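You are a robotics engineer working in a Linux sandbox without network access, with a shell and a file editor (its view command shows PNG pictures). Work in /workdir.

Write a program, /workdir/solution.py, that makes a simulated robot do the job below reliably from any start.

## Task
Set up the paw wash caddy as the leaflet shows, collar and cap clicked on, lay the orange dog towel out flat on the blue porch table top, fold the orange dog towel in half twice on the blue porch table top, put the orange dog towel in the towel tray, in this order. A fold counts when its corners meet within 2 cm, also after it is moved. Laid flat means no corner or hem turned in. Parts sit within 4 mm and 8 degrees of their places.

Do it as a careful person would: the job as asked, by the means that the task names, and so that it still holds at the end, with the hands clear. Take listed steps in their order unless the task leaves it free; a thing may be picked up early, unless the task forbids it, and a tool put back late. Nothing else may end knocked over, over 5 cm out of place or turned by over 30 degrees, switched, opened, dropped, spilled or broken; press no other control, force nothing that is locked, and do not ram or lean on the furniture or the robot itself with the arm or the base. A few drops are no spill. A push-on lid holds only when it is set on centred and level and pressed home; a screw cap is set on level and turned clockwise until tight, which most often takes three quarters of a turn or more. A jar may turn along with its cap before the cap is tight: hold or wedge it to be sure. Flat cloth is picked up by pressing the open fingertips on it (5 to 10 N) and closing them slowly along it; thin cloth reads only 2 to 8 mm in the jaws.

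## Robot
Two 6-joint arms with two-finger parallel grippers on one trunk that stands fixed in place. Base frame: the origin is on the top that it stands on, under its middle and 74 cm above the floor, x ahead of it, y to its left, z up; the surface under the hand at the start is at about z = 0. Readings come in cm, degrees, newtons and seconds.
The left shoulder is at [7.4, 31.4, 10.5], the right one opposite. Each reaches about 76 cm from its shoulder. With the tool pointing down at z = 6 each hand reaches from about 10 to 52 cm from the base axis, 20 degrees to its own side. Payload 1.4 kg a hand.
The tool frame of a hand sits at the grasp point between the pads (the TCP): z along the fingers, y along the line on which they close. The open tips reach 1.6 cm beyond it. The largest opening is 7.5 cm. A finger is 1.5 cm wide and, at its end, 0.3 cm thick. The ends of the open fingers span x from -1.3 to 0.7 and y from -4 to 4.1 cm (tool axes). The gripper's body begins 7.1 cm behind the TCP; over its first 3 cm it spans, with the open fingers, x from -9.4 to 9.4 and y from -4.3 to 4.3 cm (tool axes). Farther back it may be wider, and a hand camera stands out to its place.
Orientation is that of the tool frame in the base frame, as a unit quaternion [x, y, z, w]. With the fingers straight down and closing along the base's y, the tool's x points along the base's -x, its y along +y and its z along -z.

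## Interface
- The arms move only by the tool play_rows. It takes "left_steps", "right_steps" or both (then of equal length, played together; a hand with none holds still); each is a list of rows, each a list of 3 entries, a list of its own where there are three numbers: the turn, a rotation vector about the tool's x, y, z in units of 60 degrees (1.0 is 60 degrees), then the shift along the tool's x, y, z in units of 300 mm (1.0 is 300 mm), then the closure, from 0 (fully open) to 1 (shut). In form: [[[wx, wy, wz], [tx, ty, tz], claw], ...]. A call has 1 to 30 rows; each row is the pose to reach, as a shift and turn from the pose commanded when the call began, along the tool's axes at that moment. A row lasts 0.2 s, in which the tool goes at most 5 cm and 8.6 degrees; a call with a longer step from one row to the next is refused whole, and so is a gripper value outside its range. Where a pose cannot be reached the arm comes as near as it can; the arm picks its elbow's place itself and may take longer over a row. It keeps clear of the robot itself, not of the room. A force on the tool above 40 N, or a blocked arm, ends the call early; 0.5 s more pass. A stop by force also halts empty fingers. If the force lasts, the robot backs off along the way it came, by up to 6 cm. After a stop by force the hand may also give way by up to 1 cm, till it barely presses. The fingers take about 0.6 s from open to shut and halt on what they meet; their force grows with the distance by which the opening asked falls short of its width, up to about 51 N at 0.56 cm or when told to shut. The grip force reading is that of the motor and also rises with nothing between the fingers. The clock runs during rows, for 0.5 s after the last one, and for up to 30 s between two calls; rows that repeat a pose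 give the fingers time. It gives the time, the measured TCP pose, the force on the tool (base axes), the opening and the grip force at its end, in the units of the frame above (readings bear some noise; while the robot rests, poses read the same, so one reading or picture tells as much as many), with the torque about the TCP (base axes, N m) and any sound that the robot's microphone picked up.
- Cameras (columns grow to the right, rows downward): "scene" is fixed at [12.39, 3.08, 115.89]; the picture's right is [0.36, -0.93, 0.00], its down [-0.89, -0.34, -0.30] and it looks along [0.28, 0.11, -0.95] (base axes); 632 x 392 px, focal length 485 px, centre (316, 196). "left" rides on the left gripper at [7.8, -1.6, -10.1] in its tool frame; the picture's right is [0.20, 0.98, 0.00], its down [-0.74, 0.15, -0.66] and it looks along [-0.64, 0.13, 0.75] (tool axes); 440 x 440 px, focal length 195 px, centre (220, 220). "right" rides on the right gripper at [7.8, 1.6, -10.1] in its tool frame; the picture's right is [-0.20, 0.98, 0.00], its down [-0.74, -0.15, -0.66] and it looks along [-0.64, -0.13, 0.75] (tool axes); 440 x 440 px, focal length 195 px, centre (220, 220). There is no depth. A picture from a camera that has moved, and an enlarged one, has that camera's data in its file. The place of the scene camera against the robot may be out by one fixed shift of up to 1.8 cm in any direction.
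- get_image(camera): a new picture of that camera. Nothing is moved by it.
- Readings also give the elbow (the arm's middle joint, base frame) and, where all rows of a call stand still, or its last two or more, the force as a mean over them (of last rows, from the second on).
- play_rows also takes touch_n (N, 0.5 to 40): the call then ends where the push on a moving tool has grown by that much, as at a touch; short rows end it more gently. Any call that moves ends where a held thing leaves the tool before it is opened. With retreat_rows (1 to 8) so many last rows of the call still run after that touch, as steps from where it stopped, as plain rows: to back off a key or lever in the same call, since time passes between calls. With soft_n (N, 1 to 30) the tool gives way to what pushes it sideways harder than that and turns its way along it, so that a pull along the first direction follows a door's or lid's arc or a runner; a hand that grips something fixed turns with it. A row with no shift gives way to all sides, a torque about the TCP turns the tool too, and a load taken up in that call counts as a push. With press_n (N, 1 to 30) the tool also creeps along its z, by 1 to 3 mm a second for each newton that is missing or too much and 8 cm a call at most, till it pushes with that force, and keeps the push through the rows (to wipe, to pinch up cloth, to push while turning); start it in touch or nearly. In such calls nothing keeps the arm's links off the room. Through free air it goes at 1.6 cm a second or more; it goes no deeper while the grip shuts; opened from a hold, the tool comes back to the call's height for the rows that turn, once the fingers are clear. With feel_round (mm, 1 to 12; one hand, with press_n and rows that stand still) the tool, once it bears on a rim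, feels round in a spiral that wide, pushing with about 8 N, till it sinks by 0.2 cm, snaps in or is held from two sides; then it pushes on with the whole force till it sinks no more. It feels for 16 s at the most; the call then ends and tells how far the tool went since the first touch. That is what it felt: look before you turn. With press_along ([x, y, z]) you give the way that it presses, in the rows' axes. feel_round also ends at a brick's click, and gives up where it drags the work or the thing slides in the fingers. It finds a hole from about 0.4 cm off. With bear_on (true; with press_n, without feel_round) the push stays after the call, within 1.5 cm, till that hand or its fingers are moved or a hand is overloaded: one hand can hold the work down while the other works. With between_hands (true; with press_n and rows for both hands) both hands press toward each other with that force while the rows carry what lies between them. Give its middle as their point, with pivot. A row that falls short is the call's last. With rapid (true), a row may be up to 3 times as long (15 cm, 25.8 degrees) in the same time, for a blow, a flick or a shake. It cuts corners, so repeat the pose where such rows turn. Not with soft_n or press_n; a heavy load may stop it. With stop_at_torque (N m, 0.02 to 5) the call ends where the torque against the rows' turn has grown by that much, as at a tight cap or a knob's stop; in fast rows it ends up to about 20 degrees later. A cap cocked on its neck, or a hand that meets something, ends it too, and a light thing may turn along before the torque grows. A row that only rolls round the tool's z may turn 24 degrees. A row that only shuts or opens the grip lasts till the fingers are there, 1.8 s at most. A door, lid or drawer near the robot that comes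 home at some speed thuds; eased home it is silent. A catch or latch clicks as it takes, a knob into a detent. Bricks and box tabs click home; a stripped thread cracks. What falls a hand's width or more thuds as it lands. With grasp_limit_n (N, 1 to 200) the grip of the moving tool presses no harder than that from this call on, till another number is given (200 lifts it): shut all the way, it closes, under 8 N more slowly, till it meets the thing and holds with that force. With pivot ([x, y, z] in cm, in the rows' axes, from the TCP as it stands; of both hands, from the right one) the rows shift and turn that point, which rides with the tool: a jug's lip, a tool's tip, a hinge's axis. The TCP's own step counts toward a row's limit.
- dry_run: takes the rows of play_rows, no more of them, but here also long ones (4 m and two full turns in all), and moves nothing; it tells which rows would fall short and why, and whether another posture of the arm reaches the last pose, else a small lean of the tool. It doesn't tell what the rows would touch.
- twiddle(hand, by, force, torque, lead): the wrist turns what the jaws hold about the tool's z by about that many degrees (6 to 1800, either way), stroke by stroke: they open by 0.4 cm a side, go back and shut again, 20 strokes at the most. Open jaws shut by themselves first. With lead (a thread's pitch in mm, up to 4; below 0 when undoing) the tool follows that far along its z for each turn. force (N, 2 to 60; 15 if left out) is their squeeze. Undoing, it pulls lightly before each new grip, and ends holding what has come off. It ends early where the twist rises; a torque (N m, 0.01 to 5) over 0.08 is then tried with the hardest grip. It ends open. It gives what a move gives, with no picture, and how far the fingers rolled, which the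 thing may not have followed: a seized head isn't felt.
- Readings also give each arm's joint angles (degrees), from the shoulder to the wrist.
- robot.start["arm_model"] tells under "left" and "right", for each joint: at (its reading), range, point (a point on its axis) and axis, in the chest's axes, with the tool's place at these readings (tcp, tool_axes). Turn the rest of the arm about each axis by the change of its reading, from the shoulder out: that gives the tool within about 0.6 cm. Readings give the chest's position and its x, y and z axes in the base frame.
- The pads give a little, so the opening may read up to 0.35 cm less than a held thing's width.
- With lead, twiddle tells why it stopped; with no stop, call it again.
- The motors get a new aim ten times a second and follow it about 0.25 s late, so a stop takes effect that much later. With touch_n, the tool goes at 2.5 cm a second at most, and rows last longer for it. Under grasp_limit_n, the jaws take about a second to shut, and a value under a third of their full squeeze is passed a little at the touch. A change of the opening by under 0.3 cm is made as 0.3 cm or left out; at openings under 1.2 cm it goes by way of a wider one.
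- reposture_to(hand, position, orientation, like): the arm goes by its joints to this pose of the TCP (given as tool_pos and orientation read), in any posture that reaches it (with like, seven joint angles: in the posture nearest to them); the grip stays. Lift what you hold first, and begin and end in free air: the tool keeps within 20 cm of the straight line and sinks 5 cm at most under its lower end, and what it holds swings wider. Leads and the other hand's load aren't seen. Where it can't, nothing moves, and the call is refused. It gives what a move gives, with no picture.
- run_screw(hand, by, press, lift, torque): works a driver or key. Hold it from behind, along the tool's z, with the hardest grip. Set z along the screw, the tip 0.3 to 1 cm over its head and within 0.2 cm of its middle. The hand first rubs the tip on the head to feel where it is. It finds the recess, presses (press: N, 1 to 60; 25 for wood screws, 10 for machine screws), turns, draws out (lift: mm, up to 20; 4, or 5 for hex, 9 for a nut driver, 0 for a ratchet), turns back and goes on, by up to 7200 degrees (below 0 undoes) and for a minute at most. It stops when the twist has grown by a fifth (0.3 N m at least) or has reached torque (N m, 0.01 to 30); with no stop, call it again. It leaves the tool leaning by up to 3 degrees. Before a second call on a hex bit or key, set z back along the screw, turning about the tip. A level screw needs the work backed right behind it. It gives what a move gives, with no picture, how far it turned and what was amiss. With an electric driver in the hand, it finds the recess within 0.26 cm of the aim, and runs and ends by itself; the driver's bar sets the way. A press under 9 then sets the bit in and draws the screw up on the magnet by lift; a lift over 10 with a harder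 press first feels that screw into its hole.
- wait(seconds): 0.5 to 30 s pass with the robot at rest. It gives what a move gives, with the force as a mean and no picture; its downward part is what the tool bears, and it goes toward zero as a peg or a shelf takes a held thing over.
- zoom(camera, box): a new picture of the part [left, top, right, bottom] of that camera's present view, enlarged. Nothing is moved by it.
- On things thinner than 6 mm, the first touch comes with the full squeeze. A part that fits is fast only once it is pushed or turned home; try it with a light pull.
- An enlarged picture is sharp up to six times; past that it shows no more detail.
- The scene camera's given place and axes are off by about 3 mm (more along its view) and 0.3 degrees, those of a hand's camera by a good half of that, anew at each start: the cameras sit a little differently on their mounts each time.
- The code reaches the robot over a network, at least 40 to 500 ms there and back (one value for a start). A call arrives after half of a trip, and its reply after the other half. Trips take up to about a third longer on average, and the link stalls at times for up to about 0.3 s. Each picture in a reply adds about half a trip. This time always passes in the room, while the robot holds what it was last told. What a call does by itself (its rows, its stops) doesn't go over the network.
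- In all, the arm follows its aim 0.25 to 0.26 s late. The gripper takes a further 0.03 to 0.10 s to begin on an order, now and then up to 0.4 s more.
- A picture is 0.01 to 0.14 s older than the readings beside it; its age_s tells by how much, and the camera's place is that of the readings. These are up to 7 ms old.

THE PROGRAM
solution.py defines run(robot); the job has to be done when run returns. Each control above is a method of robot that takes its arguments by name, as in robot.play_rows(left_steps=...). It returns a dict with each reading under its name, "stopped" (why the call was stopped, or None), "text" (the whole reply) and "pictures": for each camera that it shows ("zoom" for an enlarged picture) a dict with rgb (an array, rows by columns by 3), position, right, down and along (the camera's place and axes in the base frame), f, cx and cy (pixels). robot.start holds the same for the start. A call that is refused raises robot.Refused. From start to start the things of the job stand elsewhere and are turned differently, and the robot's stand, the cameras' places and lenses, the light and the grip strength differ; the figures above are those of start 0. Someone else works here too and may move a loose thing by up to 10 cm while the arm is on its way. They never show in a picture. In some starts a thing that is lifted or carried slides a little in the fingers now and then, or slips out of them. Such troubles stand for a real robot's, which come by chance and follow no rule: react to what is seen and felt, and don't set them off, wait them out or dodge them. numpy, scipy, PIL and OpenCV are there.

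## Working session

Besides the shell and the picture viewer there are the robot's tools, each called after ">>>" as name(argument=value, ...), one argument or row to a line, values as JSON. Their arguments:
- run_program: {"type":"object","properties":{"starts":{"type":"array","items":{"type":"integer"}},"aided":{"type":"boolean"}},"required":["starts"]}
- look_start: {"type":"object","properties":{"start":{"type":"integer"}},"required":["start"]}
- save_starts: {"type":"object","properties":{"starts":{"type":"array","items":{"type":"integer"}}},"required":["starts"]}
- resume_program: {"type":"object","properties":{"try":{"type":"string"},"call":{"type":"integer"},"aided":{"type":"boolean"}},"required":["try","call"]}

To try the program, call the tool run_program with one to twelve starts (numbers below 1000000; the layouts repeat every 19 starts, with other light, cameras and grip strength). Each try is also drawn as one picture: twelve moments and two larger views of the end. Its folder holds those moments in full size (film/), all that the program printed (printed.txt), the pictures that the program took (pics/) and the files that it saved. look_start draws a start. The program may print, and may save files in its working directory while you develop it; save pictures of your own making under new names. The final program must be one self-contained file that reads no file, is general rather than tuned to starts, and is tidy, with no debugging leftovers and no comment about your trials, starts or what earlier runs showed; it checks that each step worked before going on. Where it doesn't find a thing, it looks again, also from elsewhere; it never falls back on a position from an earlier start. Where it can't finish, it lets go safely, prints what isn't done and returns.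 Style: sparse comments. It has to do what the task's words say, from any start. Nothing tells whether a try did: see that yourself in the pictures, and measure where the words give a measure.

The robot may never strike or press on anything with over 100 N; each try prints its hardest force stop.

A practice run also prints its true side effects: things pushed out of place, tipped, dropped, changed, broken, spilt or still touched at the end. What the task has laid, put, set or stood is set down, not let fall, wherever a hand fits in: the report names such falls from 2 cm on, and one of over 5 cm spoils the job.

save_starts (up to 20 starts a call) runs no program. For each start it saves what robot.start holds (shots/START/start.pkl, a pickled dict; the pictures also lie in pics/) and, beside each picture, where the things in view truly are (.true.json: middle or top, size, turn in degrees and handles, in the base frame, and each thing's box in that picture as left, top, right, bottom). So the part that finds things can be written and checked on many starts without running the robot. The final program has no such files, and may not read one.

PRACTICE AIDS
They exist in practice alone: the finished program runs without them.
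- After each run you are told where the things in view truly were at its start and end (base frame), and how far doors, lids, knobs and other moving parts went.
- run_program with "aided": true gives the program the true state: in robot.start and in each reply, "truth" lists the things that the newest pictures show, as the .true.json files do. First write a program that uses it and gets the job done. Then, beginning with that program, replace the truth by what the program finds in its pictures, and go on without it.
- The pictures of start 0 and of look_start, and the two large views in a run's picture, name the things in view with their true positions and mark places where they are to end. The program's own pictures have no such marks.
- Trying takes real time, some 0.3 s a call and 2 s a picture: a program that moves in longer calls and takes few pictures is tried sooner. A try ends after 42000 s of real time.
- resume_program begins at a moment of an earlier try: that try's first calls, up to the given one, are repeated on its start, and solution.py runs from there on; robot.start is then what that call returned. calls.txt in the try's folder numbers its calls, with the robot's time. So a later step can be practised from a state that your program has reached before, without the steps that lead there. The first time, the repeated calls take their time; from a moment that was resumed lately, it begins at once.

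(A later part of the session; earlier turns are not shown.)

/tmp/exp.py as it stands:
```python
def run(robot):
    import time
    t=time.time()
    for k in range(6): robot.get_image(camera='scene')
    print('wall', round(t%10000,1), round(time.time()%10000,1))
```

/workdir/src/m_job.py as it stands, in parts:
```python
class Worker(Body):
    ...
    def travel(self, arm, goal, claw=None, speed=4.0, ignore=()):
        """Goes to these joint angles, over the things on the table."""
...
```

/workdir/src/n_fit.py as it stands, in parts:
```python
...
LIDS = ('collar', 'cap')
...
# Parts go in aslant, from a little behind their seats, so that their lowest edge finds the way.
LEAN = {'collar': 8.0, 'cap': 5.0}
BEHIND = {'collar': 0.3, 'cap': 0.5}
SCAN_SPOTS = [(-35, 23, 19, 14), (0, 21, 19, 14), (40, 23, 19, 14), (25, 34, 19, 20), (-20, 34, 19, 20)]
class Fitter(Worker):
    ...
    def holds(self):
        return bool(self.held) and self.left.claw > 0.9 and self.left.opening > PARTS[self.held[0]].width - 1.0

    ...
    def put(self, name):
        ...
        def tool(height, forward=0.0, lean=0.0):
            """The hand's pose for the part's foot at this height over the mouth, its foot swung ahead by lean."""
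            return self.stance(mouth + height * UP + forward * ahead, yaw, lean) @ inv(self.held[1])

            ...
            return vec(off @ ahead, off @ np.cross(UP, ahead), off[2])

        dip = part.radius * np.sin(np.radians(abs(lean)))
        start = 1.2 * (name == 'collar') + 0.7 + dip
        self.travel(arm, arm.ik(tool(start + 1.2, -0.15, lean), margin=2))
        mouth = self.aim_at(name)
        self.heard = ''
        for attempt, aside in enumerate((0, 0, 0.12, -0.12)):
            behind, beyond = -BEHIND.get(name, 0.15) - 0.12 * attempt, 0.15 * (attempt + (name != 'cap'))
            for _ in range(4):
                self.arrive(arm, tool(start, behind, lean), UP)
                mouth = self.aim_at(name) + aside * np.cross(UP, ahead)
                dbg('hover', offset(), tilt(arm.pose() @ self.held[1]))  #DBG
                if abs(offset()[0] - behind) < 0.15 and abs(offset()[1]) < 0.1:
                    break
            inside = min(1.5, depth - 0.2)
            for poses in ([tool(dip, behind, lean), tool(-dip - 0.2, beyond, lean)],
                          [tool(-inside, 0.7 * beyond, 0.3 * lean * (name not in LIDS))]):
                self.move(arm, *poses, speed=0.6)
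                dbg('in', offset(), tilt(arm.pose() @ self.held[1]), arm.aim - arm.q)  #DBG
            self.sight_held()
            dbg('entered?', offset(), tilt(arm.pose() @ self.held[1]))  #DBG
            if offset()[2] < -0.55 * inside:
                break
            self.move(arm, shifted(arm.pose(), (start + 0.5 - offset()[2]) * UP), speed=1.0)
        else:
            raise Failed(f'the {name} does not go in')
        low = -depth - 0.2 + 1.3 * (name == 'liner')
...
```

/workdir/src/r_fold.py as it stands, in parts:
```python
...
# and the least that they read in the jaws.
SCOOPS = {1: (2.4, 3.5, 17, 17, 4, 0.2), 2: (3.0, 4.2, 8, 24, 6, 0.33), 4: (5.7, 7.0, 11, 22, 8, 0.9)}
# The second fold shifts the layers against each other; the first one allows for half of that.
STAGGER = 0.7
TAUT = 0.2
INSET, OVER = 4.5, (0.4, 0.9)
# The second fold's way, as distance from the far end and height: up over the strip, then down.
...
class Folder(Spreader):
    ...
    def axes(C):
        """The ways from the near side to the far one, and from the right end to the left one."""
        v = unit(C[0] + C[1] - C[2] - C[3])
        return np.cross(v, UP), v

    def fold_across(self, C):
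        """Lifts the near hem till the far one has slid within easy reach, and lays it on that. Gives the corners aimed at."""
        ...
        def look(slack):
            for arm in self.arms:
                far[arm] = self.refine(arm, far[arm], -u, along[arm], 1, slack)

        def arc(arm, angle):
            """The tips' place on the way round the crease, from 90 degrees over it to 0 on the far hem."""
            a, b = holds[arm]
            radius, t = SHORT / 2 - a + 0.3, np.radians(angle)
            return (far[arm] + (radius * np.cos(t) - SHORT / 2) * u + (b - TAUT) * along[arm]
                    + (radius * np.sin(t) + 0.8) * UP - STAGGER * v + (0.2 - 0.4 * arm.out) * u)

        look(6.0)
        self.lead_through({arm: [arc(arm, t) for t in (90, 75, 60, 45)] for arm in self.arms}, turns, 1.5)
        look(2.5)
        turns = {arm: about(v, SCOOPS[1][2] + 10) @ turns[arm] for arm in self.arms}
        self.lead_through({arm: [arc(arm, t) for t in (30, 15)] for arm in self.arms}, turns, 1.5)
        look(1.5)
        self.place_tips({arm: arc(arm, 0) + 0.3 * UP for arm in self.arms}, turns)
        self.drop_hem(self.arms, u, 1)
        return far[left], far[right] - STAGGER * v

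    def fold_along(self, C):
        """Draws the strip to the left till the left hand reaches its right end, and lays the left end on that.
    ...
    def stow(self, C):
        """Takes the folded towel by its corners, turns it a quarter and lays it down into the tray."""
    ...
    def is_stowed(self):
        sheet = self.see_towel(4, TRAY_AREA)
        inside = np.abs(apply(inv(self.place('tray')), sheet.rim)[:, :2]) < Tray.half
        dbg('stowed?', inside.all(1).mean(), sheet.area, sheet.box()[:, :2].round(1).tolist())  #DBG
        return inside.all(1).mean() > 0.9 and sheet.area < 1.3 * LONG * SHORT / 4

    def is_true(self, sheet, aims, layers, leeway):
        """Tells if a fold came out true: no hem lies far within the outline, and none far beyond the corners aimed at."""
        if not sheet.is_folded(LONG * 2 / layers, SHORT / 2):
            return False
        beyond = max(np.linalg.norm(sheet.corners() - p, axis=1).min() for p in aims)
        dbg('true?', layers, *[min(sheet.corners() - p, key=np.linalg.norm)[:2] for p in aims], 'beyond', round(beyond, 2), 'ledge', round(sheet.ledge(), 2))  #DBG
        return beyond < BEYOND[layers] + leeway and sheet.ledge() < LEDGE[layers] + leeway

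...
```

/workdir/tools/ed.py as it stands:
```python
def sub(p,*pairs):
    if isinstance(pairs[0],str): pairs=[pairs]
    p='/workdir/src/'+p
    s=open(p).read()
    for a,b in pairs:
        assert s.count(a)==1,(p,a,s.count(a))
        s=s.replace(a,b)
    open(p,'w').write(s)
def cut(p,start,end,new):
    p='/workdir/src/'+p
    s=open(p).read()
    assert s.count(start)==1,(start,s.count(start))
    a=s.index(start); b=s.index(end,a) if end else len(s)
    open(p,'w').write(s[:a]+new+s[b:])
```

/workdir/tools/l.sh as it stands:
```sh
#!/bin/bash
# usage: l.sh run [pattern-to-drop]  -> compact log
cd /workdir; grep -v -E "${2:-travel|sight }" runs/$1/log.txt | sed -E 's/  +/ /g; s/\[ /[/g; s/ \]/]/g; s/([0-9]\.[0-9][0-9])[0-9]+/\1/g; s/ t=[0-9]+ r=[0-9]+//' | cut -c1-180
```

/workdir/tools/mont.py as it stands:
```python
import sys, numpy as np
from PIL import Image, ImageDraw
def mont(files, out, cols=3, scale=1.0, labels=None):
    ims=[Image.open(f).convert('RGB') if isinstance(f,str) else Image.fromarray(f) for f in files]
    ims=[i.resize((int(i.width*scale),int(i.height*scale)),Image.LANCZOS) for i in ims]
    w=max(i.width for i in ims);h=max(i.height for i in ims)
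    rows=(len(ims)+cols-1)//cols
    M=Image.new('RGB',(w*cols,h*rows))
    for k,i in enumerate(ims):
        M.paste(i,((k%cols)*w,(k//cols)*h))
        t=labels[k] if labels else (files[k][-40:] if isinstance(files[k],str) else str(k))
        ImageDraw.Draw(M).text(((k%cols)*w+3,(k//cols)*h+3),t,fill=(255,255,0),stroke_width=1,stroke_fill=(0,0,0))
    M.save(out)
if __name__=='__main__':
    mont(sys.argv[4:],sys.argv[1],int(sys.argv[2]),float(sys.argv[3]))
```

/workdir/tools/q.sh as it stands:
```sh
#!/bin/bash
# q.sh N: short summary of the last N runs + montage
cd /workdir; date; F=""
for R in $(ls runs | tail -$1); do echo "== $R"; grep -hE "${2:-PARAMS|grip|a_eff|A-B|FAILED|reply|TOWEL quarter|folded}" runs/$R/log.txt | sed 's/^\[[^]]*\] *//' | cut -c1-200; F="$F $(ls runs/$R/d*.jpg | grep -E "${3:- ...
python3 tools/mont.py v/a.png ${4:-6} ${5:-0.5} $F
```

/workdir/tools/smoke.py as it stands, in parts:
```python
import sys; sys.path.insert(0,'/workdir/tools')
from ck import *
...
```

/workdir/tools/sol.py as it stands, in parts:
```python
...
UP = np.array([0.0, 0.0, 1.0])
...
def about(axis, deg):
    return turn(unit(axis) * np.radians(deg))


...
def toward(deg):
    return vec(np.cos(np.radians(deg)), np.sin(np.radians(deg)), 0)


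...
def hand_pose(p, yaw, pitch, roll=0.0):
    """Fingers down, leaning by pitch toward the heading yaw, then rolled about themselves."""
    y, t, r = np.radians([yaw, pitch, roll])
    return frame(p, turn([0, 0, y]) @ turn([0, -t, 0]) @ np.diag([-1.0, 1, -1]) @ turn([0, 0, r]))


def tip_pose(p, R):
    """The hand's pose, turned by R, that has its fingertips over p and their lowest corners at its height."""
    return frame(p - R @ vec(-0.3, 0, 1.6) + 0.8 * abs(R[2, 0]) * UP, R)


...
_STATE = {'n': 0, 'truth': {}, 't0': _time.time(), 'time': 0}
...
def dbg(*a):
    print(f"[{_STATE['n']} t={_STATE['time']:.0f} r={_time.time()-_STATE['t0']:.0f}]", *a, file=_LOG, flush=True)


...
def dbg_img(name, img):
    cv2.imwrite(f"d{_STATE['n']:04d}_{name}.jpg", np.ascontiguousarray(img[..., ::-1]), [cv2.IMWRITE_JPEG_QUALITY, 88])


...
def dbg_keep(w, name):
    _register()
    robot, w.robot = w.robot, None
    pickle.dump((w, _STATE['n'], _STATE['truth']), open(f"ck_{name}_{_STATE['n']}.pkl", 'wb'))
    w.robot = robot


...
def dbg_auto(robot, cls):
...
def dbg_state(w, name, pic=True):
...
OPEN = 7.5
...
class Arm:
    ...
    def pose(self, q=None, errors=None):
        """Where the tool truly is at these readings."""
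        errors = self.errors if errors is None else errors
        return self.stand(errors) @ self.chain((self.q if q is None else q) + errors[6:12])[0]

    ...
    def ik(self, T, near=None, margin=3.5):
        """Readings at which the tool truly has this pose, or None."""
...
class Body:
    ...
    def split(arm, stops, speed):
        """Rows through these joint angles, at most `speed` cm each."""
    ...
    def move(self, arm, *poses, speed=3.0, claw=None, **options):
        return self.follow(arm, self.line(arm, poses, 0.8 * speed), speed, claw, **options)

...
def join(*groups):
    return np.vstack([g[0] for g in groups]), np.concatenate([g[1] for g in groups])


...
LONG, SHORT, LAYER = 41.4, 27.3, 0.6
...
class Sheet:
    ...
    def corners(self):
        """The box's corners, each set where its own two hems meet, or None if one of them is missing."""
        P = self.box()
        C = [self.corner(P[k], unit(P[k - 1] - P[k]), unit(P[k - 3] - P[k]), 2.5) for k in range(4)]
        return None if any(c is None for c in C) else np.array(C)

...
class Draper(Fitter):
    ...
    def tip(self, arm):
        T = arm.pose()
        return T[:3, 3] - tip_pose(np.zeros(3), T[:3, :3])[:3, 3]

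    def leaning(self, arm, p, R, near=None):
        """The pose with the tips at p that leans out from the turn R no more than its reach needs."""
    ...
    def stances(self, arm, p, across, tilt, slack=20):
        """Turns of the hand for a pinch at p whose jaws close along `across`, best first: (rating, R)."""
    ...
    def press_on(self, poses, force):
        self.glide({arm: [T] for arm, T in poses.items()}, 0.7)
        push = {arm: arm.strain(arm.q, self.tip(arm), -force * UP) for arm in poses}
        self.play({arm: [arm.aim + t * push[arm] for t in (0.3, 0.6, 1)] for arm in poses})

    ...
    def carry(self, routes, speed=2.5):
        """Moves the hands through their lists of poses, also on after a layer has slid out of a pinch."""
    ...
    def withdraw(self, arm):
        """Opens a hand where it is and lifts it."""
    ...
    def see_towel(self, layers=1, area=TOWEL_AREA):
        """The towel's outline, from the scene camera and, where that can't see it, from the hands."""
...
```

```bash
cd /workdir && cat > /tmp/e1.py <<'E'
import sys; sys.path.insert(0,'/workdir/tools')
from ed import *
sub('n_fit.py',("LEAN = {'collar': 8.0, 'cap': 5.0}\nBEHIND = {'collar': 0.3, 'cap': 0.5}","LEAN = {'collar': 8.0, 'cap': 16.0}\nBEHIND = {'collar': 0.3, 'cap': 0.35}"),
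("0.15 * (attempt + (name != 'cap'))","0.15 * (attempt + 1)"),
("""            for poses in ([tool(dip, behind, lean), tool(-dip - 0.2, beyond, lean)],
                          [tool(-inside, 0.7 * beyond, 0.3 * lean * (name not in LIDS))]):
                self.move(arm, *poses, speed=0.6)
""","""            for T in (tool(-0.1 if name == 'cap' else dip, behind, lean), tool(-dip - 0.2, beyond, lean),
                      tool(-inside, 0.7 * beyond, 0.3 * lean * (name not in LIDS))):
                self.move(arm, T, speed=0.6)
"""))
sub('r_fold.py',("1: (2.4, 3.5, 17, 17, 4, 0.2)","1: (3.2, 4.4, 8, 22, 6, 0.2)"),
("about(v, SCOOPS[1][2] + 10)","about(v, SCOOPS[1][2] + 10)"),("STAGGER = 0.7","STAGGER = 1.2"))
E
python3 /tmp/e1.py
cat > /tmp/lib.py <<'E'
def peek(w, arm, at, yaw, name, dist=12, pitch=32, z=5.0, pad=7):
    spot = at * [1, 1, 0] - dist * toward(yaw) + z * UP
    for dy in (0, 15, -15, 30, -30):
        q = arm.ik(hand_pose(spot, yaw + dy, pitch))
        if q is not None:
            w.travel(arm, q, 0)
            dbg_img(name, w.look(arm, at * [1, 1, 0] + 1.5 * UP, pad).rgb)
            return
    dbg('no peek', name)


def pat(w, arm, spots, across, span, z, force):
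    for p in spots:
        R = w.stances(arm, p, across, 0)[0][1]
        if arm.pose()[2, 3] > 12 or np.linalg.norm(w.tip(arm)[:2] - p[:2]) > 6:
            w.travel(arm, arm.ik(w.leaning(arm, p + 8 * UP, R)), 1 - span / OPEN)
        w.carry({arm: [tip_pose(p + 5.5 * UP, R)]}, 2.0)
        w.press_on({arm: tip_pose(p + z * UP, R)}, force)
        dbg('pat', w.tip(arm) - p, arm.force)
        w.carry({arm: [tip_pose(p + 5.5 * UP, R)]}, 2.0)
    w.withdraw(arm)
E
cat /tmp/lib.py - > /tmp/exp.py <<'E'

def run(robot):
    w=dbg_auto(robot,Folder)
    try:
        sheet=w.see_towel(); dbg_state(w,'flat')
        aims=w.fold_across(sheet.corners())
        sheet=w.see_towel(2); dbg_state(w,'half'); dbg_keep(w,'half'); w.is_true(sheet,aims,2,0)
        aims=w.fold_along(sheet.corners())
        sheet=w.see_towel(4); dbg_state(w,'quarter'); dbg_keep(w,'quarter'); w.is_true(sheet,aims,4,0)
        C=sheet.corners(); u,v=w.axes(C)
        peek(w,w.right,C[2]-3*u,80,'side'); peek(w,w.right,C[2]+2*v,150,'side',pitch=25); peek(w,w.right,C[3]+2*v,30,'side',dist=9)
        pat(w,w.right,[C[2]+3.5*v-4.5*u],u,4.0,2.2,6)
        sheet=w.see_towel(4); dbg_state(w,'quarter_pat')
        peek(w,w.right,C[2]-3*u,80,'side'); peek(w,w.right,C[3]+2*v,30,'side',dist=9)
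    except Exception:
        import traceback; dbg(traceback.format_exc())
E
python3 tools/build.py /tmp/exp.py
```

```text
2709 lines
```

>>> resume_program(
  try="062_start109",
  call=431,
  aided=true,
)

```text
start 109: the program ran to its end; ended at 824 s after 83 calls; force stops 0; side effects: none; picture: runs/065_start109/film.png
truly, at the start (base frame, cm): paw washer middle [35.6, 12.6, 4.1], turned 131.0 degrees; paw soap middle [24.9, 20.2, 5.0], turned 24.0 degrees; paw balm stick middle [31.7, 34.7, 3.8], turned 56.0 degrees; mud brush middle [27.9, 42.5, 3.5], turned 9.0 degrees; bristle liner middle [31.2, 25.2, 4.5], turned -180.0 degrees; splash collar middle [38.6, 48.0, 1.4], turned 14.0 degrees; balm cap middle [36.8, 21.0, 1.1], turned -3.0 degrees; orange dog towel middle [40.8, -1.5, 2.4], its own corners [[45.6, -3.1, 0.3], [50.4, 7.3, 0.3], [44.4, 0.3, 6.7], [34.9, -17.8, 2.0]], 24% lying open; blue porch table top top [57.5, 0.0, 0.0], turned -180.0 degrees; tray top [40.0, -35.0, 0.4], turned -90.0 degrees; towel tray middle [40.0, -35.0, 1.5], turned -90.0 degrees; paw wash caddy middle [50.0, 29.5, 1.5], turned -90.0 degrees
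truly, at the end (base frame, cm): paw washer middle [53.4, 32.8, 4.6], turned 156.0 degrees; paw soap middle [54.5, 25.2, 5.5], turned 16.0 degrees; paw balm stick middle [46.2, 25.1, 4.3], turned 41.0 degrees; mud brush middle [45.6, 32.6, 4.0], turned -27.0 degrees; bristle liner middle [53.4, 32.8, 5.4], turned 176.0 degrees; splash collar middle [53.4, 32.8, 8.9], turned 29.0 degrees; balm cap middle [46.2, 25.1, 7.5], turned 7.0 degrees; orange dog towel middle [29.0, 4.8, 1.8], its own corners [[30.9, -6.2, 2.0], [34.8, -4.7, 3.0], [35.1, -4.0, 0.4], [27.6, -4.6, 1.4]], 23% lying open; blue porch table top top [57.5, 0.0, 0.0], turned -180.0 degrees; tray top [40.0, -35.0, 0.4], turned -90.0 degrees; paw wash caddy middle [50.3, 29.5, 1.5], turned -89.0 degrees; towel tray middle [40.0, -35.0, 1.5], turned -90.0 degrees
```

```bash
cd /workdir; tools/q.sh 1 "grip|holds|a_eff|A-B|FAILED|reply|TOWEL|folded|pat|Error|peek|true" "shut|down|towel_|side" 5 0.8
```

```text
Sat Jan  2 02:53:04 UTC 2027
== 065_start109
TOWEL flat [[27.2, 19.4, 0.5], [53.2, 17.9, 0.3], [52.8, -21.8, 0.3], [25.5, -22.1, 0.3]] top 1.3
grip 0.38 0.33
holds [2.88 2.17] [2.94 2.32]
TOWEL shut [[27.5, 18.7, 0.5], [50.2, 18.1, 0.3], [48.4, -23.3, 0.3], [28.3, -21.3, 0.2]] top 3.3
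TOWEL down [[30.5, 18.2, 1.1], [33.4, 18.7, 0.4], [34.4, -21.9, 0.4], [31.4, -21.7, 1.1]] top 3.0
TOWEL half [[31.5, 18.4, 1.5], [34.5, 19.1, 0.5], [33.7, -21.9, 0.4], [26.4, -22.2, 1.4]] top 2.6
A-B [-3.  -0.7] D-C [-7.3 -0.3]
folded? [[23.5, 19.4], [34.8, 19.3], [33.7, -22.9], [22.2, -22.1]] [ 0.14 -2.31  0.83 -2.12] 0.888 ledge 6.2
true? 2 [ 1.67 -0.66] [ 0.02 -0.07] beyond 1.8 ledge 6.15
grip 0.47
holds [2.7  4.85]
TOWEL shut [[31.2, 16.4, 1.7], [33.6, 17.0, 1.4], [33.7, -21.9, 0.4], [26.4, -22.2, 1.4]] top 3.2
TOWEL drag [[31.5, 35.4, 3.9], [34.0, 36.1, 4.0], [34.7, -4.1, 0.4], [27.3, -4.5, 1.4]] top 4.0
a 2.6981229457634677 a_eff 2.293326334488036 b 4.851638324518091 0.45
TOWEL down [[30.6, -6.9, 1.6], [32.9, -3.4, 5.0], [34.9, -4.5, 0.5], [27.5, -5.2, 1.5]] top 5.0
TOWEL quarter [[30.8, -6.2, 2.0], [34.5, -4.6, 3.2], [35.1, -4.0, 0.4], [27.5, -4.6, 1.4]] top 4.4
A-B [-3.7 -1.6] D-C [-7.6 -0.6] B-C [-0.6 -0.6] A-D [ 3.3 -1.6] max 7.62
folded? [[23.1, 15.3], [35.5, 15.5], [34.9, -5.6], [23.3, -5.1]] [-0.35 -1.29  0.44 -2.  ] 0.876 ledge 1.2
pat [-0.21 -0.05  1.88] [ 0.  -0.4  7.5]
TOWEL quarter_pat [[30.9, -6.2, 2.0], [34.8, -4.7, 3.0], [35.1, -4.0, 0.4], [27.6, -4.6, 1.4]] top 4.4
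A-B [-3.9 -1.5] D-C [-7.5 -0.6] B-C [-0.3 -0.7] A-D [ 3.3 -1.6] max 7.52
```

View /workdir/v/a.png

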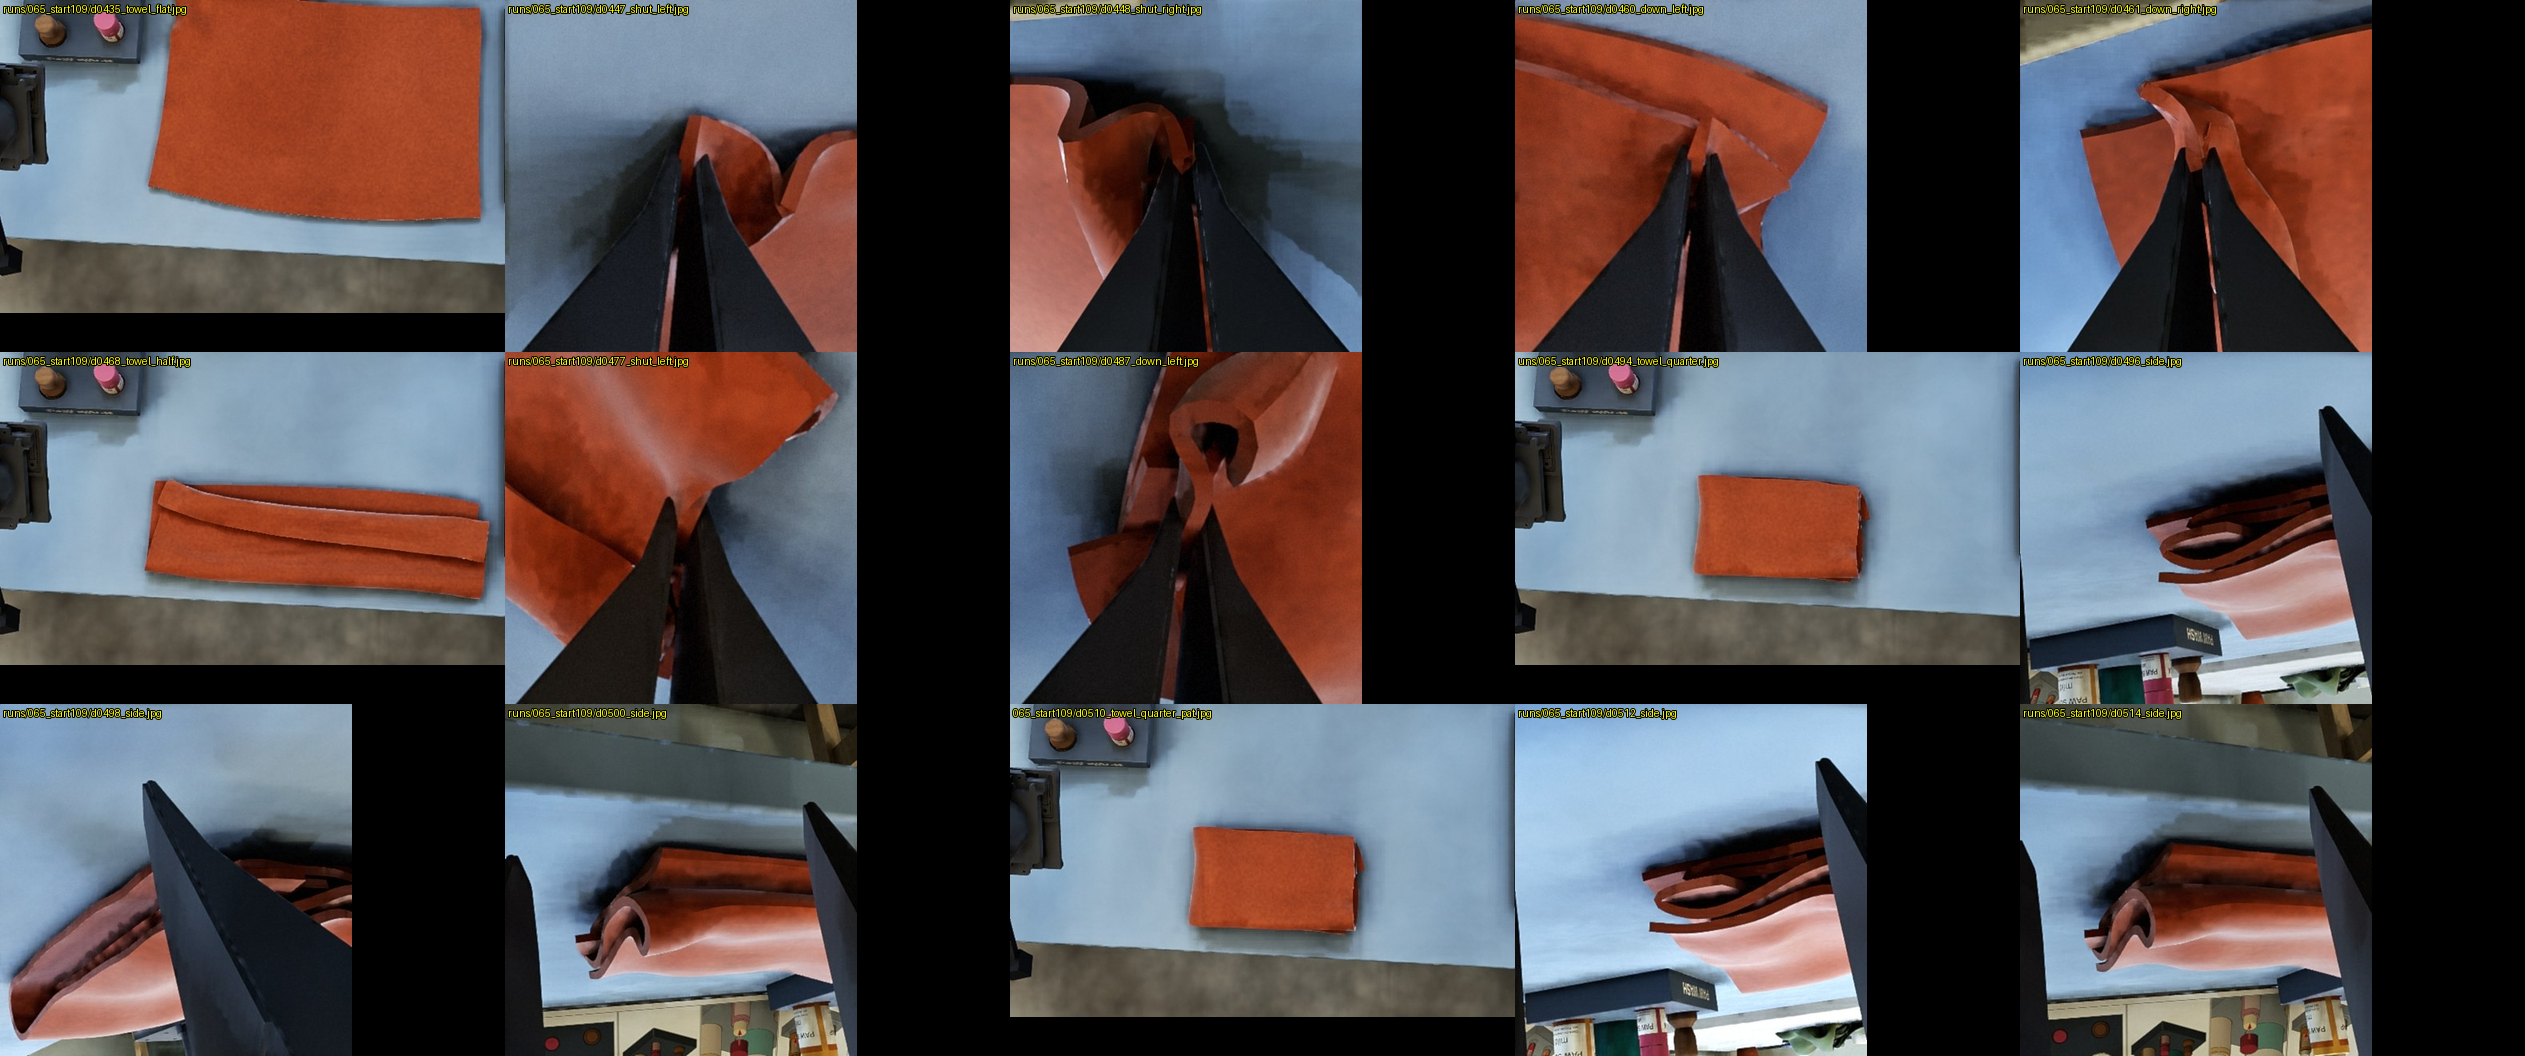

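```bash
cd /workdir; tools/l.sh 065_start109 | head -40; python3 /tmp/t17.py 062 2>&1 | head -70
```

```text
[431] resumed 062_start109/ck_flat_431.pkl 0.0
[434] towel [[27.2, 19.4, 0.5], [53.2, 17.9, 0.3], [52.8, -21.8, 0.3], [25.5, -22.1, 0.3]] open 0.98 top 1.3
[435] TOWEL flat [[27.2, 19.4, 0.5], [53.2, 17.9, 0.3], [52.8, -21.8, 0.3], [25.5, -22.1, 0.3]] top 1.3
[439] corner left [27.61 19.52] [-0.48 -0.02] tip [28.12 17.46 1.94]
[441] corner right [25.78 -21.91] [-0.74 -0.32] tip [26.41 -19.78 2.04]
[444] pressed [-0.31 0.24 0.79 13.2] [-0.27 -0.07 0.69 11.6]
[445] shut [-4. 0.42 0.18 1. 28.7] [0.03 0.19 0.31 0.33 23.7]
[446] grip 0.38 0.33
[446] holds [2.88 2.17] [2.94 2.32]
[448] TOWEL shut [[27.5, 18.7, 0.5], [50.2, 18.1, 0.3], [48.4, -23.3, 0.3], [28.3, -21.3, 0.2]] top 3.3
[450] corner left [37.4 18.82] [-3.71 0.85] tip [21.45 17.06 12.74]
[451] corner right [36.08 -22.56] [-2.05 1.1] tip [20.26 -19.63 12.92]
[453] corner left [33.69 19.67] [-0.09 -0.] tip [27.68 16.49 8.36]
[454] corner right [34.04 -21.46] [0.05 0.11] tip [28.81 -20.11 8.36]
[456] corner left [33.6 19.67] [-0.46 0.29] tip [30.43 16.79 3.49]
[457] corner right [34.08 -21.35] [-0.36 -0.3] tip [31.76 -20.28 3.63]
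[458] placed [-0.1 0.11 -0.18] [0.29 -0.46 -0.41]
[459] placed [-0.11 0.12 -0.09] [0.11 -0.29 -0.27]
[461] TOWEL down [[30.5, 18.2, 1.1], [33.4, 18.7, 0.4], [34.4, -21.9, 0.4], [31.4, -21.7, 1.1]] top 3.0
[467] towel [[31.5, 18.4, 1.5], [34.5, 19.1, 0.5], [33.7, -21.9, 0.4], [26.4, -22.2, 1.4]] open 0.45 top 2.6
[468] TOWEL half [[31.5, 18.4, 1.5], [34.5, 19.1, 0.5], [33.7, -21.9, 0.4], [26.4, -22.2, 1.4]] top 2.6
[468] A-B [-3. -0.7] D-C [-7.3 -0.3]
[468] folded? [[23.5, 19.4], [34.8, 19.3], [33.7, -22.9], [22.2, -22.1]] [0.14 -2.31 0.83 -2.12] 0.88 ledge 6.2
[468] true? 2 [1.67 -0.66] [0.02 -0.07] beyond 1.8 ledge 6.15
[471] corner left [34.8 19.3] [-0.67 -0.04] tip [30.08 18.79 6.51]
[474] pressed [-0.34 0.31 0.76 11.6]
[475] shut [-0.55 -0.27 0.67 0.47 31.9]
[476] grip 0.47
[476] holds [2.7 4.85]
[477] TOWEL shut [[31.2, 16.4, 1.7], [33.6, 17.0, 1.4], [33.7, -21.9, 0.4], [26.4, -22.2, 1.4]] top 3.2
[479] corner None [34.27 -3.01] [0.53 -1.8] tip None
[479] TOWEL drag [[31.5, 35.4, 3.9], [34.0, 36.1, 4.0], [34.7, -4.1, 0.4], [27.3, -4.5, 1.4]] top 4.0
[479] a 2.69 a_eff 2.29 b 4.85 0.45
[481] corner left [34.8 -4.81] [-0.71 -0.93] tip [29.11 9.14 14.5]
[483] corner left [34.08 -5.73] None tip [28.49 -0.69 6.98]
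[485] placed [0.05 -0.36 -0.51]
[486] placed [0.04 -0.22 -0.44]
[487] TOWEL down [[30.6, -6.9, 1.6], [32.9, -3.4, 5.0], [34.9, -4.5, 0.5], [27.5, -5.2, 1.5]] top 5.0
[493] towel [[30.8, -6.2, 2.0], [34.5, -4.6, 3.2], [35.1, -4.0, 0.4], [27.5, -4.6, 1.4]] open 0.23 top 4.4
[494] TOWEL quarter [[30.8, -6.2, 2.0], [34.5, -4.6, 3.2], [35.1, -4.0, 0.4], [27.5, -4.6, 1.4]] top 4.4
0.00 105 1163 r err [-0.50 -1.18] z 0.3 press [-0.38 -0.05  0.88  9.00] shut [-1.05 -0.43  0.05  0.00]
0.00 107  631 r err [-0.79 -0.54] z 0.5 press [-0.36 -0.14  0.96 10.00] shut [-0.88 -0.02  0.08  0.00]
0.11 108 1044 r err [ 0.07 -0.78] z 0.3 press [-0.15 -0.07  1.02 10.40] shut [-1.40 -0.48  0.08  0.62]
0.11 108 1060 r err [ 0.06 -0.78] z 0.7 press [-0.18 -0.26  0.99 11.30] shut [-0.47 -0.50  0.22  0.11]
0.13 105 1442 r err [-0.25 -1.60] z 0.4 press [-0.34  0.17  0.88 11.40] shut [-0.92 -0.10  0.10  0.13]
0.13 107 1042 r err [-0.79 -0.10] z 0.3 press [-0.19 -0.10  0.95  7.50] shut [-1.03 -0.42  0.07  0.16]
0.16 102  653 r err [-0.53 -1.00] z 0.5 press [-0.33 -0.27  0.85  8.70] shut [-0.69 -0.43  0.03  0.16]
0.16 105  648 l err [ 0.12 -0.36] z 0.6 press [-0.42  0.38  1.00 10.30] shut [-0.79  0.57  0.24  0.16]
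0.16 105 1507 r err [-0.25 -1.76] z 0.9 press [-0.40  0.03  0.89  9.10] shut [-0.95 -0.30  0.04  0.19]
0.16 107  615 r err [-1.08 -0.30] z 0.3 press [-0.24 -0.15  0.93  8.20] shut [-1.00 -0.44  0.10  0.18]
0.16 108 1512 r err [-0.01 -0.85] z 0.3 press [-0.26 -0.17  0.99  9.40] shut [-0.68 -0.59  0.15  0.19]
0.17 102  453 r err [-0.87 -0.63] z 0.5 press [-0.39 -0.32  0.85  8.20] shut [-0.95 -0.70 -0.01  0.18]
0.17 102  605 r err [-0.91 -0.79] z 0.3 press [-0.24 -0.20  0.83  7.90] shut [-0.95 -0.61 -0.04  0.18]
0.18 102  621 r err [-0.65 -0.83] z 0.3 press [-0.34 -0.30  0.84  8.50] shut [-0.92 -0.58 -0.03  0.18]
0.18 102  637 r err [-0.61 -1.00] z 0.3 press [-0.26 -0.24  0.83  7.90] shut [-0.90 -0.54 -0.03  0.18]
0.19 105  671 r err [-0.04 -1.78] z 0.3 press [-0.28 -0.01  0.86  6.60] shut [-1.05 -0.57  0.09  0.48]
0.19 105 1484 r err [ 0.15 -1.44] z 0.7 press [-0.45 -0.03  0.87  8.60] shut [-0.84 -0.09  0.05  0.29]
0.19 108 1028 r err [-0.35 -0.69] z 0.3 press [-0.13 -0.05  1.02  8.90] shut [-0.86 -0.37  0.18  0.19]
0.19 108 1496 r err [-0.29 -0.74] z 0.3 press [-0.24 -0.21  1.01 11.90] shut [-1.86 -0.46  0.07  0.62]
0.20 103  951 r err [ 0.01 -0.07] z 0.5 press [-0.30 -0.12  1.05 12.30] shut [-0.83 -0.47  0.18  0.20]
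0.22 105 1442 l err [ 0.29 -0.33] z 0.6 press [-0.39  0.21  1.00 10.80] shut [-1.25  0.45  0.11  0.32]
0.23 100  402 l err [-1.21  1.42] z 0.3 press [-0.20  0.28  1.06  7.60] shut [-0.96  0.55  0.18  0.25]
0.23 101  449 r err [-0.02 -0.35] z 0.3 press [-0.20 -0.14  1.04 10.20] shut [-0.87 -0.54  0.22  0.67]
0.23 101  515 r err [ 0.21 -0.23] z 0.3 press [-0.42 -0.35  1.01 11.90] shut [-0.99 -0.60  0.17  0.23]
0.23 103  404 r err [ 0.19  0.24] z 0.5 press [-0.22 -0.15  1.04 10.00] shut [-0.56 -0.20  0.20  0.23]
0.24 108  642 r err [ 0.05 -0.23] z 0.3 press [-0.33 -0.36  1.01 11.30] shut [-1.05 -0.83  0.10  0.27]
0.24 108  802 l err [ 0.05  0.39] z 0.3 press [-0.31  0.20  1.10 11.20] shut [-0.93  0.51  0.17  0.46]
0.24 108  861 l err [ 0.17  0.26] z 0.3 press [-0.18  0.17  1.12 10.90] shut [-0.71  0.33  0.23  0.27]
0.24 108 1028 l err [-0.12  0.40] z 0.3 press [-0.23  0.14  1.12  9.80] shut [-0.77  0.41  0.23  0.24]
0.24 108 1044 l err [ 0.31  0.55] z 0.3 press [-0.19  0.12  1.10  9.00] shut [-1.05  0.15  0.22  0.24]
0.24 108 1060 l err [ 0.09  0.54] z 0.3 press [-0.34  0.19  1.12 10.10] shut [-0.76  0.38  0.28  0.24]
0.25 101  449 l err [ 0.52 -0.08] z 0.7 press [-0.21 -0.01  0.75  6.60] shut [-0.22  0.03  0.41  0.25]
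0.25 101  637 r err [ 0.09 -0.07] z 0.3 press [-0.36 -0.34  1.00  8.90] shut [-1.15 -0.67  0.07  0.64]
0.25 102  637 l err [-0.35  0.15] z 0.5 press [-0.16  0.13  1.32 13.00] shut [-0.76  0.26  0.47  0.26]
0.25 107  647 l err [-0.65  0.87] z 0.7 press [-0.06  0.13  1.03  6.90] shut [-0.40 -0.05  0.26  0.25]
0.25 107 1042 l err [-0.69  0.50] z 0.3 press [-0.06  0.09  1.05  7.20] shut [-0.95  0.33  0.16  0.32]
0.26 103  465 l err [ 0.11  0.72] z 0.9 press [-0.29  0.34  1.05  9.80] shut [-0.80  0.46  0.15  0.36]
0.26 103  465 r err [ 0.33  0.07] z 0.6 press [-0.21 -0.07  1.02 11.30] shut [-1.08 -0.29  0.09  0.59]
0.26 103  707 l err [ 0.04  0.57] z 1.2 press [-0.25  0.28  1.06  8.90] shut [-0.71  0.52  0.29  0.73]
0.26 103  856 r err [ 0.33  0.18] z 0.3 press [-0.31 -0.22  1.06 11.80] shut [-0.99 -0.56  0.12  0.63]
0.26 103 1312 r err [ 0.14  0.30] z 0.3 press [-0.21 -0.13  1.06 11.70] shut [-1.27 -0.52  0.11  0.69]
0.26 105  648 r err [-0.21 -2.03] z 0.4 press [-0.21  0.01  0.89  7.30] shut [-0.84 -0.16 -0.02  0.64]
0.26 105  671 l err [ 0.37 -0.41] z 0.7 press [-0.41  0.39  0.98 10.10] shut [-0.95  0.64  0.14  0.54]
0.26 105  696 l err [ 0.54 -0.26] z 0.8 press [-0.39  0.30  1.00 10.60] shut [-0.76  0.35  0.12  0.26]
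0.26 105  696 r err [ 0.05 -1.57] z 0.3 press [-0.19  0.10  0.87  8.90] shut [-0.80 -0.41  0.04  0.26]
0.26 105  939 l err [ 0.17 -0.45] z 0.6 press [-0.42  0.33  1.01 10.60] shut [-0.89  0.67  0.10  0.26]
0.26 105 1163 l err [ 0.16 -0.25] z 0.3 press [-0.37  0.30  0.98  8.70] shut [-1.06  0.48  0.12  0.26]
0.26 105 1186 l err [ 0.39 -0.25] z 0.4 press [-0.33  0.33  0.99 11.10] shut [-0.67  0.12  0.16  0.26]
0.26 105 1321 l err [ 0.27 -0.57] z 0.3 press [-0.49  0.36  1.00 12.30] shut [-0.89  0.66  0.11  0.29]
0.26 105 1321 r err [-0.02 -1.19] z 0.4 press [-0.24 -0.10  0.90  8.70] shut [-1.08 -0.34  0.02  0.61]
0.26 105 1484 l err [ 0.17 -0.42] z 0.3 press [-0.44  0.27  1.02  9.70] shut [-1.02  0.61  0.09  0.26]
0.26 105 1507 l err [ 0.25 -0.42] z 0.3 press [-0.44  0.35  0.97 11.20] shut [-1.11  0.57  0.10  0.26]
0.27 102  469 r err [-0.49 -0.78] z 0.4 press [-0.05 -0.06  0.86  6.30] shut [-0.64 -0.50  0.12  0.29]
0.27 102  669 l err [-0.45  0.10] z 0.5 press [-0.03  0.01  1.32 10.80] shut [ 0.08 -0.27  0.52  0.27]
0.27 108 1496 l err [-0.05  0.28] z 0.3 press [-0.37  0.11  1.13 10.10] shut [-0.96  0.47  0.28  0.35]
0.27 108 1512 l err [ 0.08  0.15] z 0.3 press [-0.27  0.27  1.12 10.50] shut [-1.19  0.64  0.26  0.30]
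0.28 109  442 l err [ 0.04  0.01] z 0.5 press [-0.24  0.11  1.29 13.10] shut [-0.78  0.24  0.37  0.42]
0.28 109  442 r err [-0.05  0.22] z 0.3 press [-0.19  0.00  1.16  9.60] shut [-0.88 -0.43  0.30  0.33]
0.29 102  403 r err [-0.68 -1.11] z 0.3 press [-0.32 -0.28  0.85  7.40] shut [-1.10 -0.56 -0.01  0.29]
0.29 102  469 l err [-0.10 -0.71] z 0.3 press [-0.19  0.04  1.32 12.00] shut [-0.56  0.16  0.54  0.61]
0.29 107  631 l err [-0.50  0.71] z 0.6 press [-0.11  0.14  1.03  7.50] shut [-0.62  0.12  0.18  0.31]
0.29 107  801 r err [-0.72  0.13] z 0.3 press [-0.39 -0.18  0.92  9.70] shut [-0.74 -0.29  0.13  0.31]
0.29 107  954 l err [-0.72  0.55] z 1.0 press [ 0.04 -0.10  1.05  6.90] shut [-0.60  0.38  0.30  0.29]
0.29 107 1058 r err [-0.52 -0.40] z 0.7 press [-0.21 -0.03  0.93  8.90] shut [-0.74 -0.24  0.06  0.31]
0.30 102  653 l err [ 0.08 -0.18] z 0.5 press [-0.10  0.02  1.32 11.20] shut [-0.68  0.22  0.42  0.56]
0.30 102  669 r err [-0.79 -1.34] z 0.7 press [-0.23 -0.20  0.87  9.30] shut [-0.92 -0.51 -0.05  0.34]
0.30 103  707 r err [ 0.05  0.29] z 0.3 press [-0.17 -0.13  1.04  9.50] shut [-0.67 -0.45  0.24  0.36]
0.30 103  856 l err [ 0.15  0.91] z 0.3 press [-0.03 -0.02  0.99  6.40] shut [-0.70  0.33  0.15  0.40]
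0.30 103  951 l err [ 0.06  0.65] z 0.3 press [-0.22  0.25  1.08  9.00] shut [-0.39  0.42  0.46  0.33]
0.30 108 1076 r err [ 0.26 -0.89] z 0.7 press [-0.22 -0.07  1.01 12.40] shut [-1.44 -0.42  0.07  0.65]
```

```bash
cd /workdir && cat > /tmp/e1.py <<'E'
import sys; sys.path.insert(0,'/workdir/tools')
from ed import *
sub('r_fold.py',("1: (3.2, 4.4, 8, 22, 6, 0.2)","1: (3.4, 4.6, 17, 17, 4, 0.2)"),
("TAUT = 0.2\n","TAUT, STUB = 0.2, 1.9\n"),
("""            a, b = holds[arm]
            radius, t = SHORT / 2 - a + 0.3, np.radians(angle)
            return (far[arm] + (radius * np.cos(t) - SHORT / 2) * u + (b - TAUT) * along[arm]
                    + (radius * np.sin(t) + 0.8) * UP - STAGGER * v + (0.2 - 0.4 * arm.out) * u)
""","""            radius, t = SHORT / 2 - STUB, np.radians(angle)
            return (far[arm] + (radius * np.cos(t) - SHORT / 2) * u + (holds[arm][1] - TAUT) * along[arm]
                    + (radius * np.sin(t) + 0.8) * UP - STAGGER * v)
"""))
E
python3 /tmp/e1.py
cat >> /tmp/lib.py <<'E'


def params():
    lines = open('/tmp/queue.txt').read().strip().split('\n')
    open('/tmp/queue.txt', 'w').write('\n'.join(lines[1:]))
    P = eval('dict(' + lines[0] + ')')
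    dbg('PARAMS', P)
    for k, v in P.items():
        if k[:5] == 'scoop':
            SCOOPS[int(k[5])] = v
        elif k.isupper():
            globals()[k] = v
    return P
E
cat /tmp/lib.py - > /tmp/exp.py <<'E'

def run(robot):
    w=dbg_auto(robot,Folder); P=params(); at=_STATE['from']; upto=P.get('upto','tray')
    try:
        if at=='flat':
            sheet=w.see_towel(); dbg_state(w,'flat',False)
            aims=w.fold_across(sheet.corners())
            sheet=w.see_towel(2); dbg_state(w,'half'); dbg_keep(w,'half'); w.is_true(sheet,aims,2,0)
            if upto=='half': return
        if at=='half': sheet=w.see_towel(2); dbg_state(w,'half',False)
        if at!='quarter':
            aims=w.fold_along(sheet.corners())
            sheet=w.see_towel(4); dbg_state(w,'quarter'); dbg_keep(w,'quarter'); w.is_true(sheet,aims,4,0)
        else: sheet=w.see_towel(4); dbg_state(w,'quarter',False)
        C=sheet.corners(); u,v=w.axes(C)
        if P.get('peek'):
            peek(w,w.right,C[2]-3*u,80,'side'); peek(w,w.right,C[3]+2*v,30,'side',dist=9)
        if P.get('pat'):
            pat(w,w.right,[C[2]+a*v-b*u for a,b in P['pat']],u,4.0,2.2,6)
            sheet=w.see_towel(4); dbg_state(w,'quarter_pat')
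            peek(w,w.right,C[2]-3*u,80,'side')
        if upto=='quarter': return
        w.stow(sheet.corners()); w.is_stowed(); dbg_state(w,'tray')
    except Exception:
        import traceback; dbg(traceback.format_exc())
E
python3 tools/build.py /tmp/exp.py; cat > /tmp/queue.txt <<'E'
upto='half'
upto='half',scoop1=(4.0,5.0,15,15,3,0.2),STUB=2.1
E
```

```text
2730 lines
```

>>> resume_program(
  try="062_start109",
  call=431,
  aided=true,
)

```text
start 109: the program ran to its end; ended at 713 s after 16 calls; force stops 0; side effects: none; picture: runs/066_start109/film.png
truly, at the start (base frame, cm): paw washer middle [35.6, 12.6, 4.1], turned 131.0 degrees; paw soap middle [24.9, 20.2, 5.0], turned 24.0 degrees; paw balm stick middle [31.7, 34.7, 3.8], turned 56.0 degrees; mud brush middle [27.9, 42.5, 3.5], turned 9.0 degrees; bristle liner middle [31.2, 25.2, 4.5], turned -180.0 degrees; splash collar middle [38.6, 48.0, 1.4], turned 14.0 degrees; balm cap middle [36.8, 21.0, 1.1], turned -3.0 degrees; orange dog towel middle [40.8, -1.5, 2.4], its own corners [[45.6, -3.1, 0.3], [50.4, 7.3, 0.3], [44.4, 0.3, 6.7], [34.9, -17.8, 2.0]], 24% lying open; blue porch table top top [57.5, 0.0, 0.0], turned -180.0 degrees; tray top [40.0, -35.0, 0.4], turned -90.0 degrees; towel tray middle [40.0, -35.0, 1.5], turned -90.0 degrees; paw wash caddy middle [50.0, 29.5, 1.5], turned -90.0 degrees
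truly, at the end (base frame, cm): paw washer middle [53.4, 32.8, 4.6], turned 156.0 degrees; paw soap middle [54.5, 25.2, 5.5], turned 16.0 degrees; paw balm stick middle [46.2, 25.1, 4.3], turned 41.0 degrees; mud brush middle [45.6, 32.6, 4.0], turned -27.0 degrees; bristle liner middle [53.4, 32.8, 5.4], turned 176.0 degrees; splash collar middle [53.4, 32.8, 8.9], turned 29.0 degrees; balm cap middle [46.2, 25.1, 7.5], turned 7.0 degrees; orange dog towel middle [39.2, -1.9, 0.3], its own corners [[27.5, 19.0, 0.3], [53.4, 18.0, 0.3], [52.3, -22.5, 0.3], [25.0, -21.8, 0.7]], 97% lying open; blue porch table top top [57.5, 0.0, 0.0], turned -180.0 degrees; tray top [40.0, -35.0, 0.4], turned -90.0 degrees; towel tray middle [40.0, -35.0, 1.5], turned -90.0 degrees; paw wash caddy middle [50.3, 29.5, 1.5], turned -89.0 degrees; leaflet middle [72.4, 17.7, 13.3], turned -80.0 degrees
```

>>> resume_program(
  try="062_start109",
  call=431,
  aided=true,
)

```text
start 109: the program ran to its end; ended at 747 s after 36 calls; force stops 0; side effects: none; picture: runs/067_start109/film.png
truly, at the start (base frame, cm): paw washer middle [35.6, 12.6, 4.1], turned 131.0 degrees; paw soap middle [24.9, 20.2, 5.0], turned 24.0 degrees; paw balm stick middle [31.7, 34.7, 3.8], turned 56.0 degrees; mud brush middle [27.9, 42.5, 3.5], turned 9.0 degrees; bristle liner middle [31.2, 25.2, 4.5], turned -180.0 degrees; splash collar middle [38.6, 48.0, 1.4], turned 14.0 degrees; balm cap middle [36.8, 21.0, 1.1], turned -3.0 degrees; orange dog towel middle [40.8, -1.5, 2.4], its own corners [[45.6, -3.1, 0.3], [50.4, 7.3, 0.3], [44.4, 0.3, 6.7], [34.9, -17.8, 2.0]], 24% lying open; blue porch table top top [57.5, 0.0, 0.0], turned -180.0 degrees; tray top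 [40.0, -35.0, 0.4], turned -90.0 degrees; towel tray middle [40.0, -35.0, 1.5], turned -90.0 degrees; paw wash caddy middle [50.0, 29.5, 1.5], turned -90.0 degrees
truly, at the end (base frame, cm): paw washer middle [53.4, 32.8, 4.6], turned 156.0 degrees; paw soap middle [54.5, 25.2, 5.5], turned 16.0 degrees; paw balm stick middle [46.2, 25.1, 4.3], turned 41.0 degrees; mud brush middle [45.6, 32.6, 4.0], turned -27.0 degrees; bristle liner middle [53.4, 32.8, 5.4], turned 176.0 degrees; splash collar middle [53.4, 32.8, 8.9], turned 29.0 degrees; balm cap middle [46.2, 25.1, 7.5], turned 7.0 degrees; orange dog towel middle [29.8, -1.3, 0.6], its own corners [[36.2, 18.3, 1.5], [36.1, 20.0, 0.7], [36.6, -21.8, 0.4], [34.4, -22.4, 0.9]], 51% lying open; blue porch table top top [57.5, 0.0, 0.0], turned -180.0 degrees; tray top [40.0, -35.0, 0.4], turned -90.0 degrees; towel tray middle [40.0, -35.0, 1.5], turned -90.0 degrees; paw wash caddy middle [50.3, 29.5, 1.5], turned -89.0 degrees
```

```bash
cd /workdir; tools/q.sh 2 "PARAMS|pressed|shut|grip|holds|placed|a_eff|A-B|FAILED|reply|TOWEL|folded|pat|Error|peek|true" "shut|down|towel_half" 5 0.7
```

```text
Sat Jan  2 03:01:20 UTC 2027
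== 066_start109
PARAMS {'upto': 'half'}
TOWEL flat [[27.2, 19.4, 0.5], [53.2, 17.9, 0.3], [52.8, -21.8, 0.3], [25.5, -22.1, 0.3]] top 1.3
pressed [-0.13  0.12  1.62 13.2 ] [-0.18 -0.02  1.48 10.8 ]
shut [-0.69  0.18  0.45  0.55 28.8 ] [-0.92 -0.33  0.25  0.17 56.7 ]
grip 0.35 0.15
    holds = self.take_hem({left: C[0], right: C[3]}, u, along, 2.4, 1, turns)
    pressed = self.pinch(grasps, span, force, 0.3 * layers, last - first, least)
<run_path>.Failed: the fingers missed the towel
== 067_start109
PARAMS {'upto': 'half', 'scoop1': (4.0, 5.0, 15, 15, 3, 0.2), 'STUB': 2.1}
TOWEL flat [[27.2, 19.4, 0.5], [53.2, 17.9, 0.3], [52.8, -21.8, 0.3], [25.5, -22.1, 0.3]] top 1.3
pressed [-0.15  0.09  1.56 11.9 ] [-0.13 -0.05  1.44 10.9 ]
shut [-0.26  0.46  0.6   0.28 29.9 ] [-0.93 -0.46  0.25  0.72 20.1 ]
grip 0.28 0.65
holds [3.85 2.32] [3.87 2.34]
TOWEL shut [[30.7, 19.6, 0.6], [53.4, 18.1, 0.3], [52.4, -22.3, 0.3], [27.9, -22.4, 0.6]] top 2.2
placed [ 0.08 -0.02 -0.1 ] [-0.28 -0.18 -0.5 ]
placed [ 0.11 -0.04 -0.12] [-0.26 -0.15 -0.34]
TOWEL down [[34.3, 18.3, 1.1], [35.9, 19.9, 0.6], [37.0, -21.5, 0.3], [34.7, -22.4, 2.0]] top 2.0
TOWEL half [[36.2, 18.3, 1.5], [36.1, 20.0, 0.7], [36.6, -21.8, 0.4], [34.4, -22.4, 0.9]] top 2.3
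A-B [ 0.1 -1.7] D-C [-2.2 -0.6]
folded? [[23.6, 19.4], [36.5, 20.1], [36.6, -21.7], [22.7, -21.9]] [-0.1  -0.74  0.39  0.21] 1.024 ledge 2.0
true? 2 [-0.02  0.51] [0.23 1.23] beyond 1.25 ledge 1.95
```

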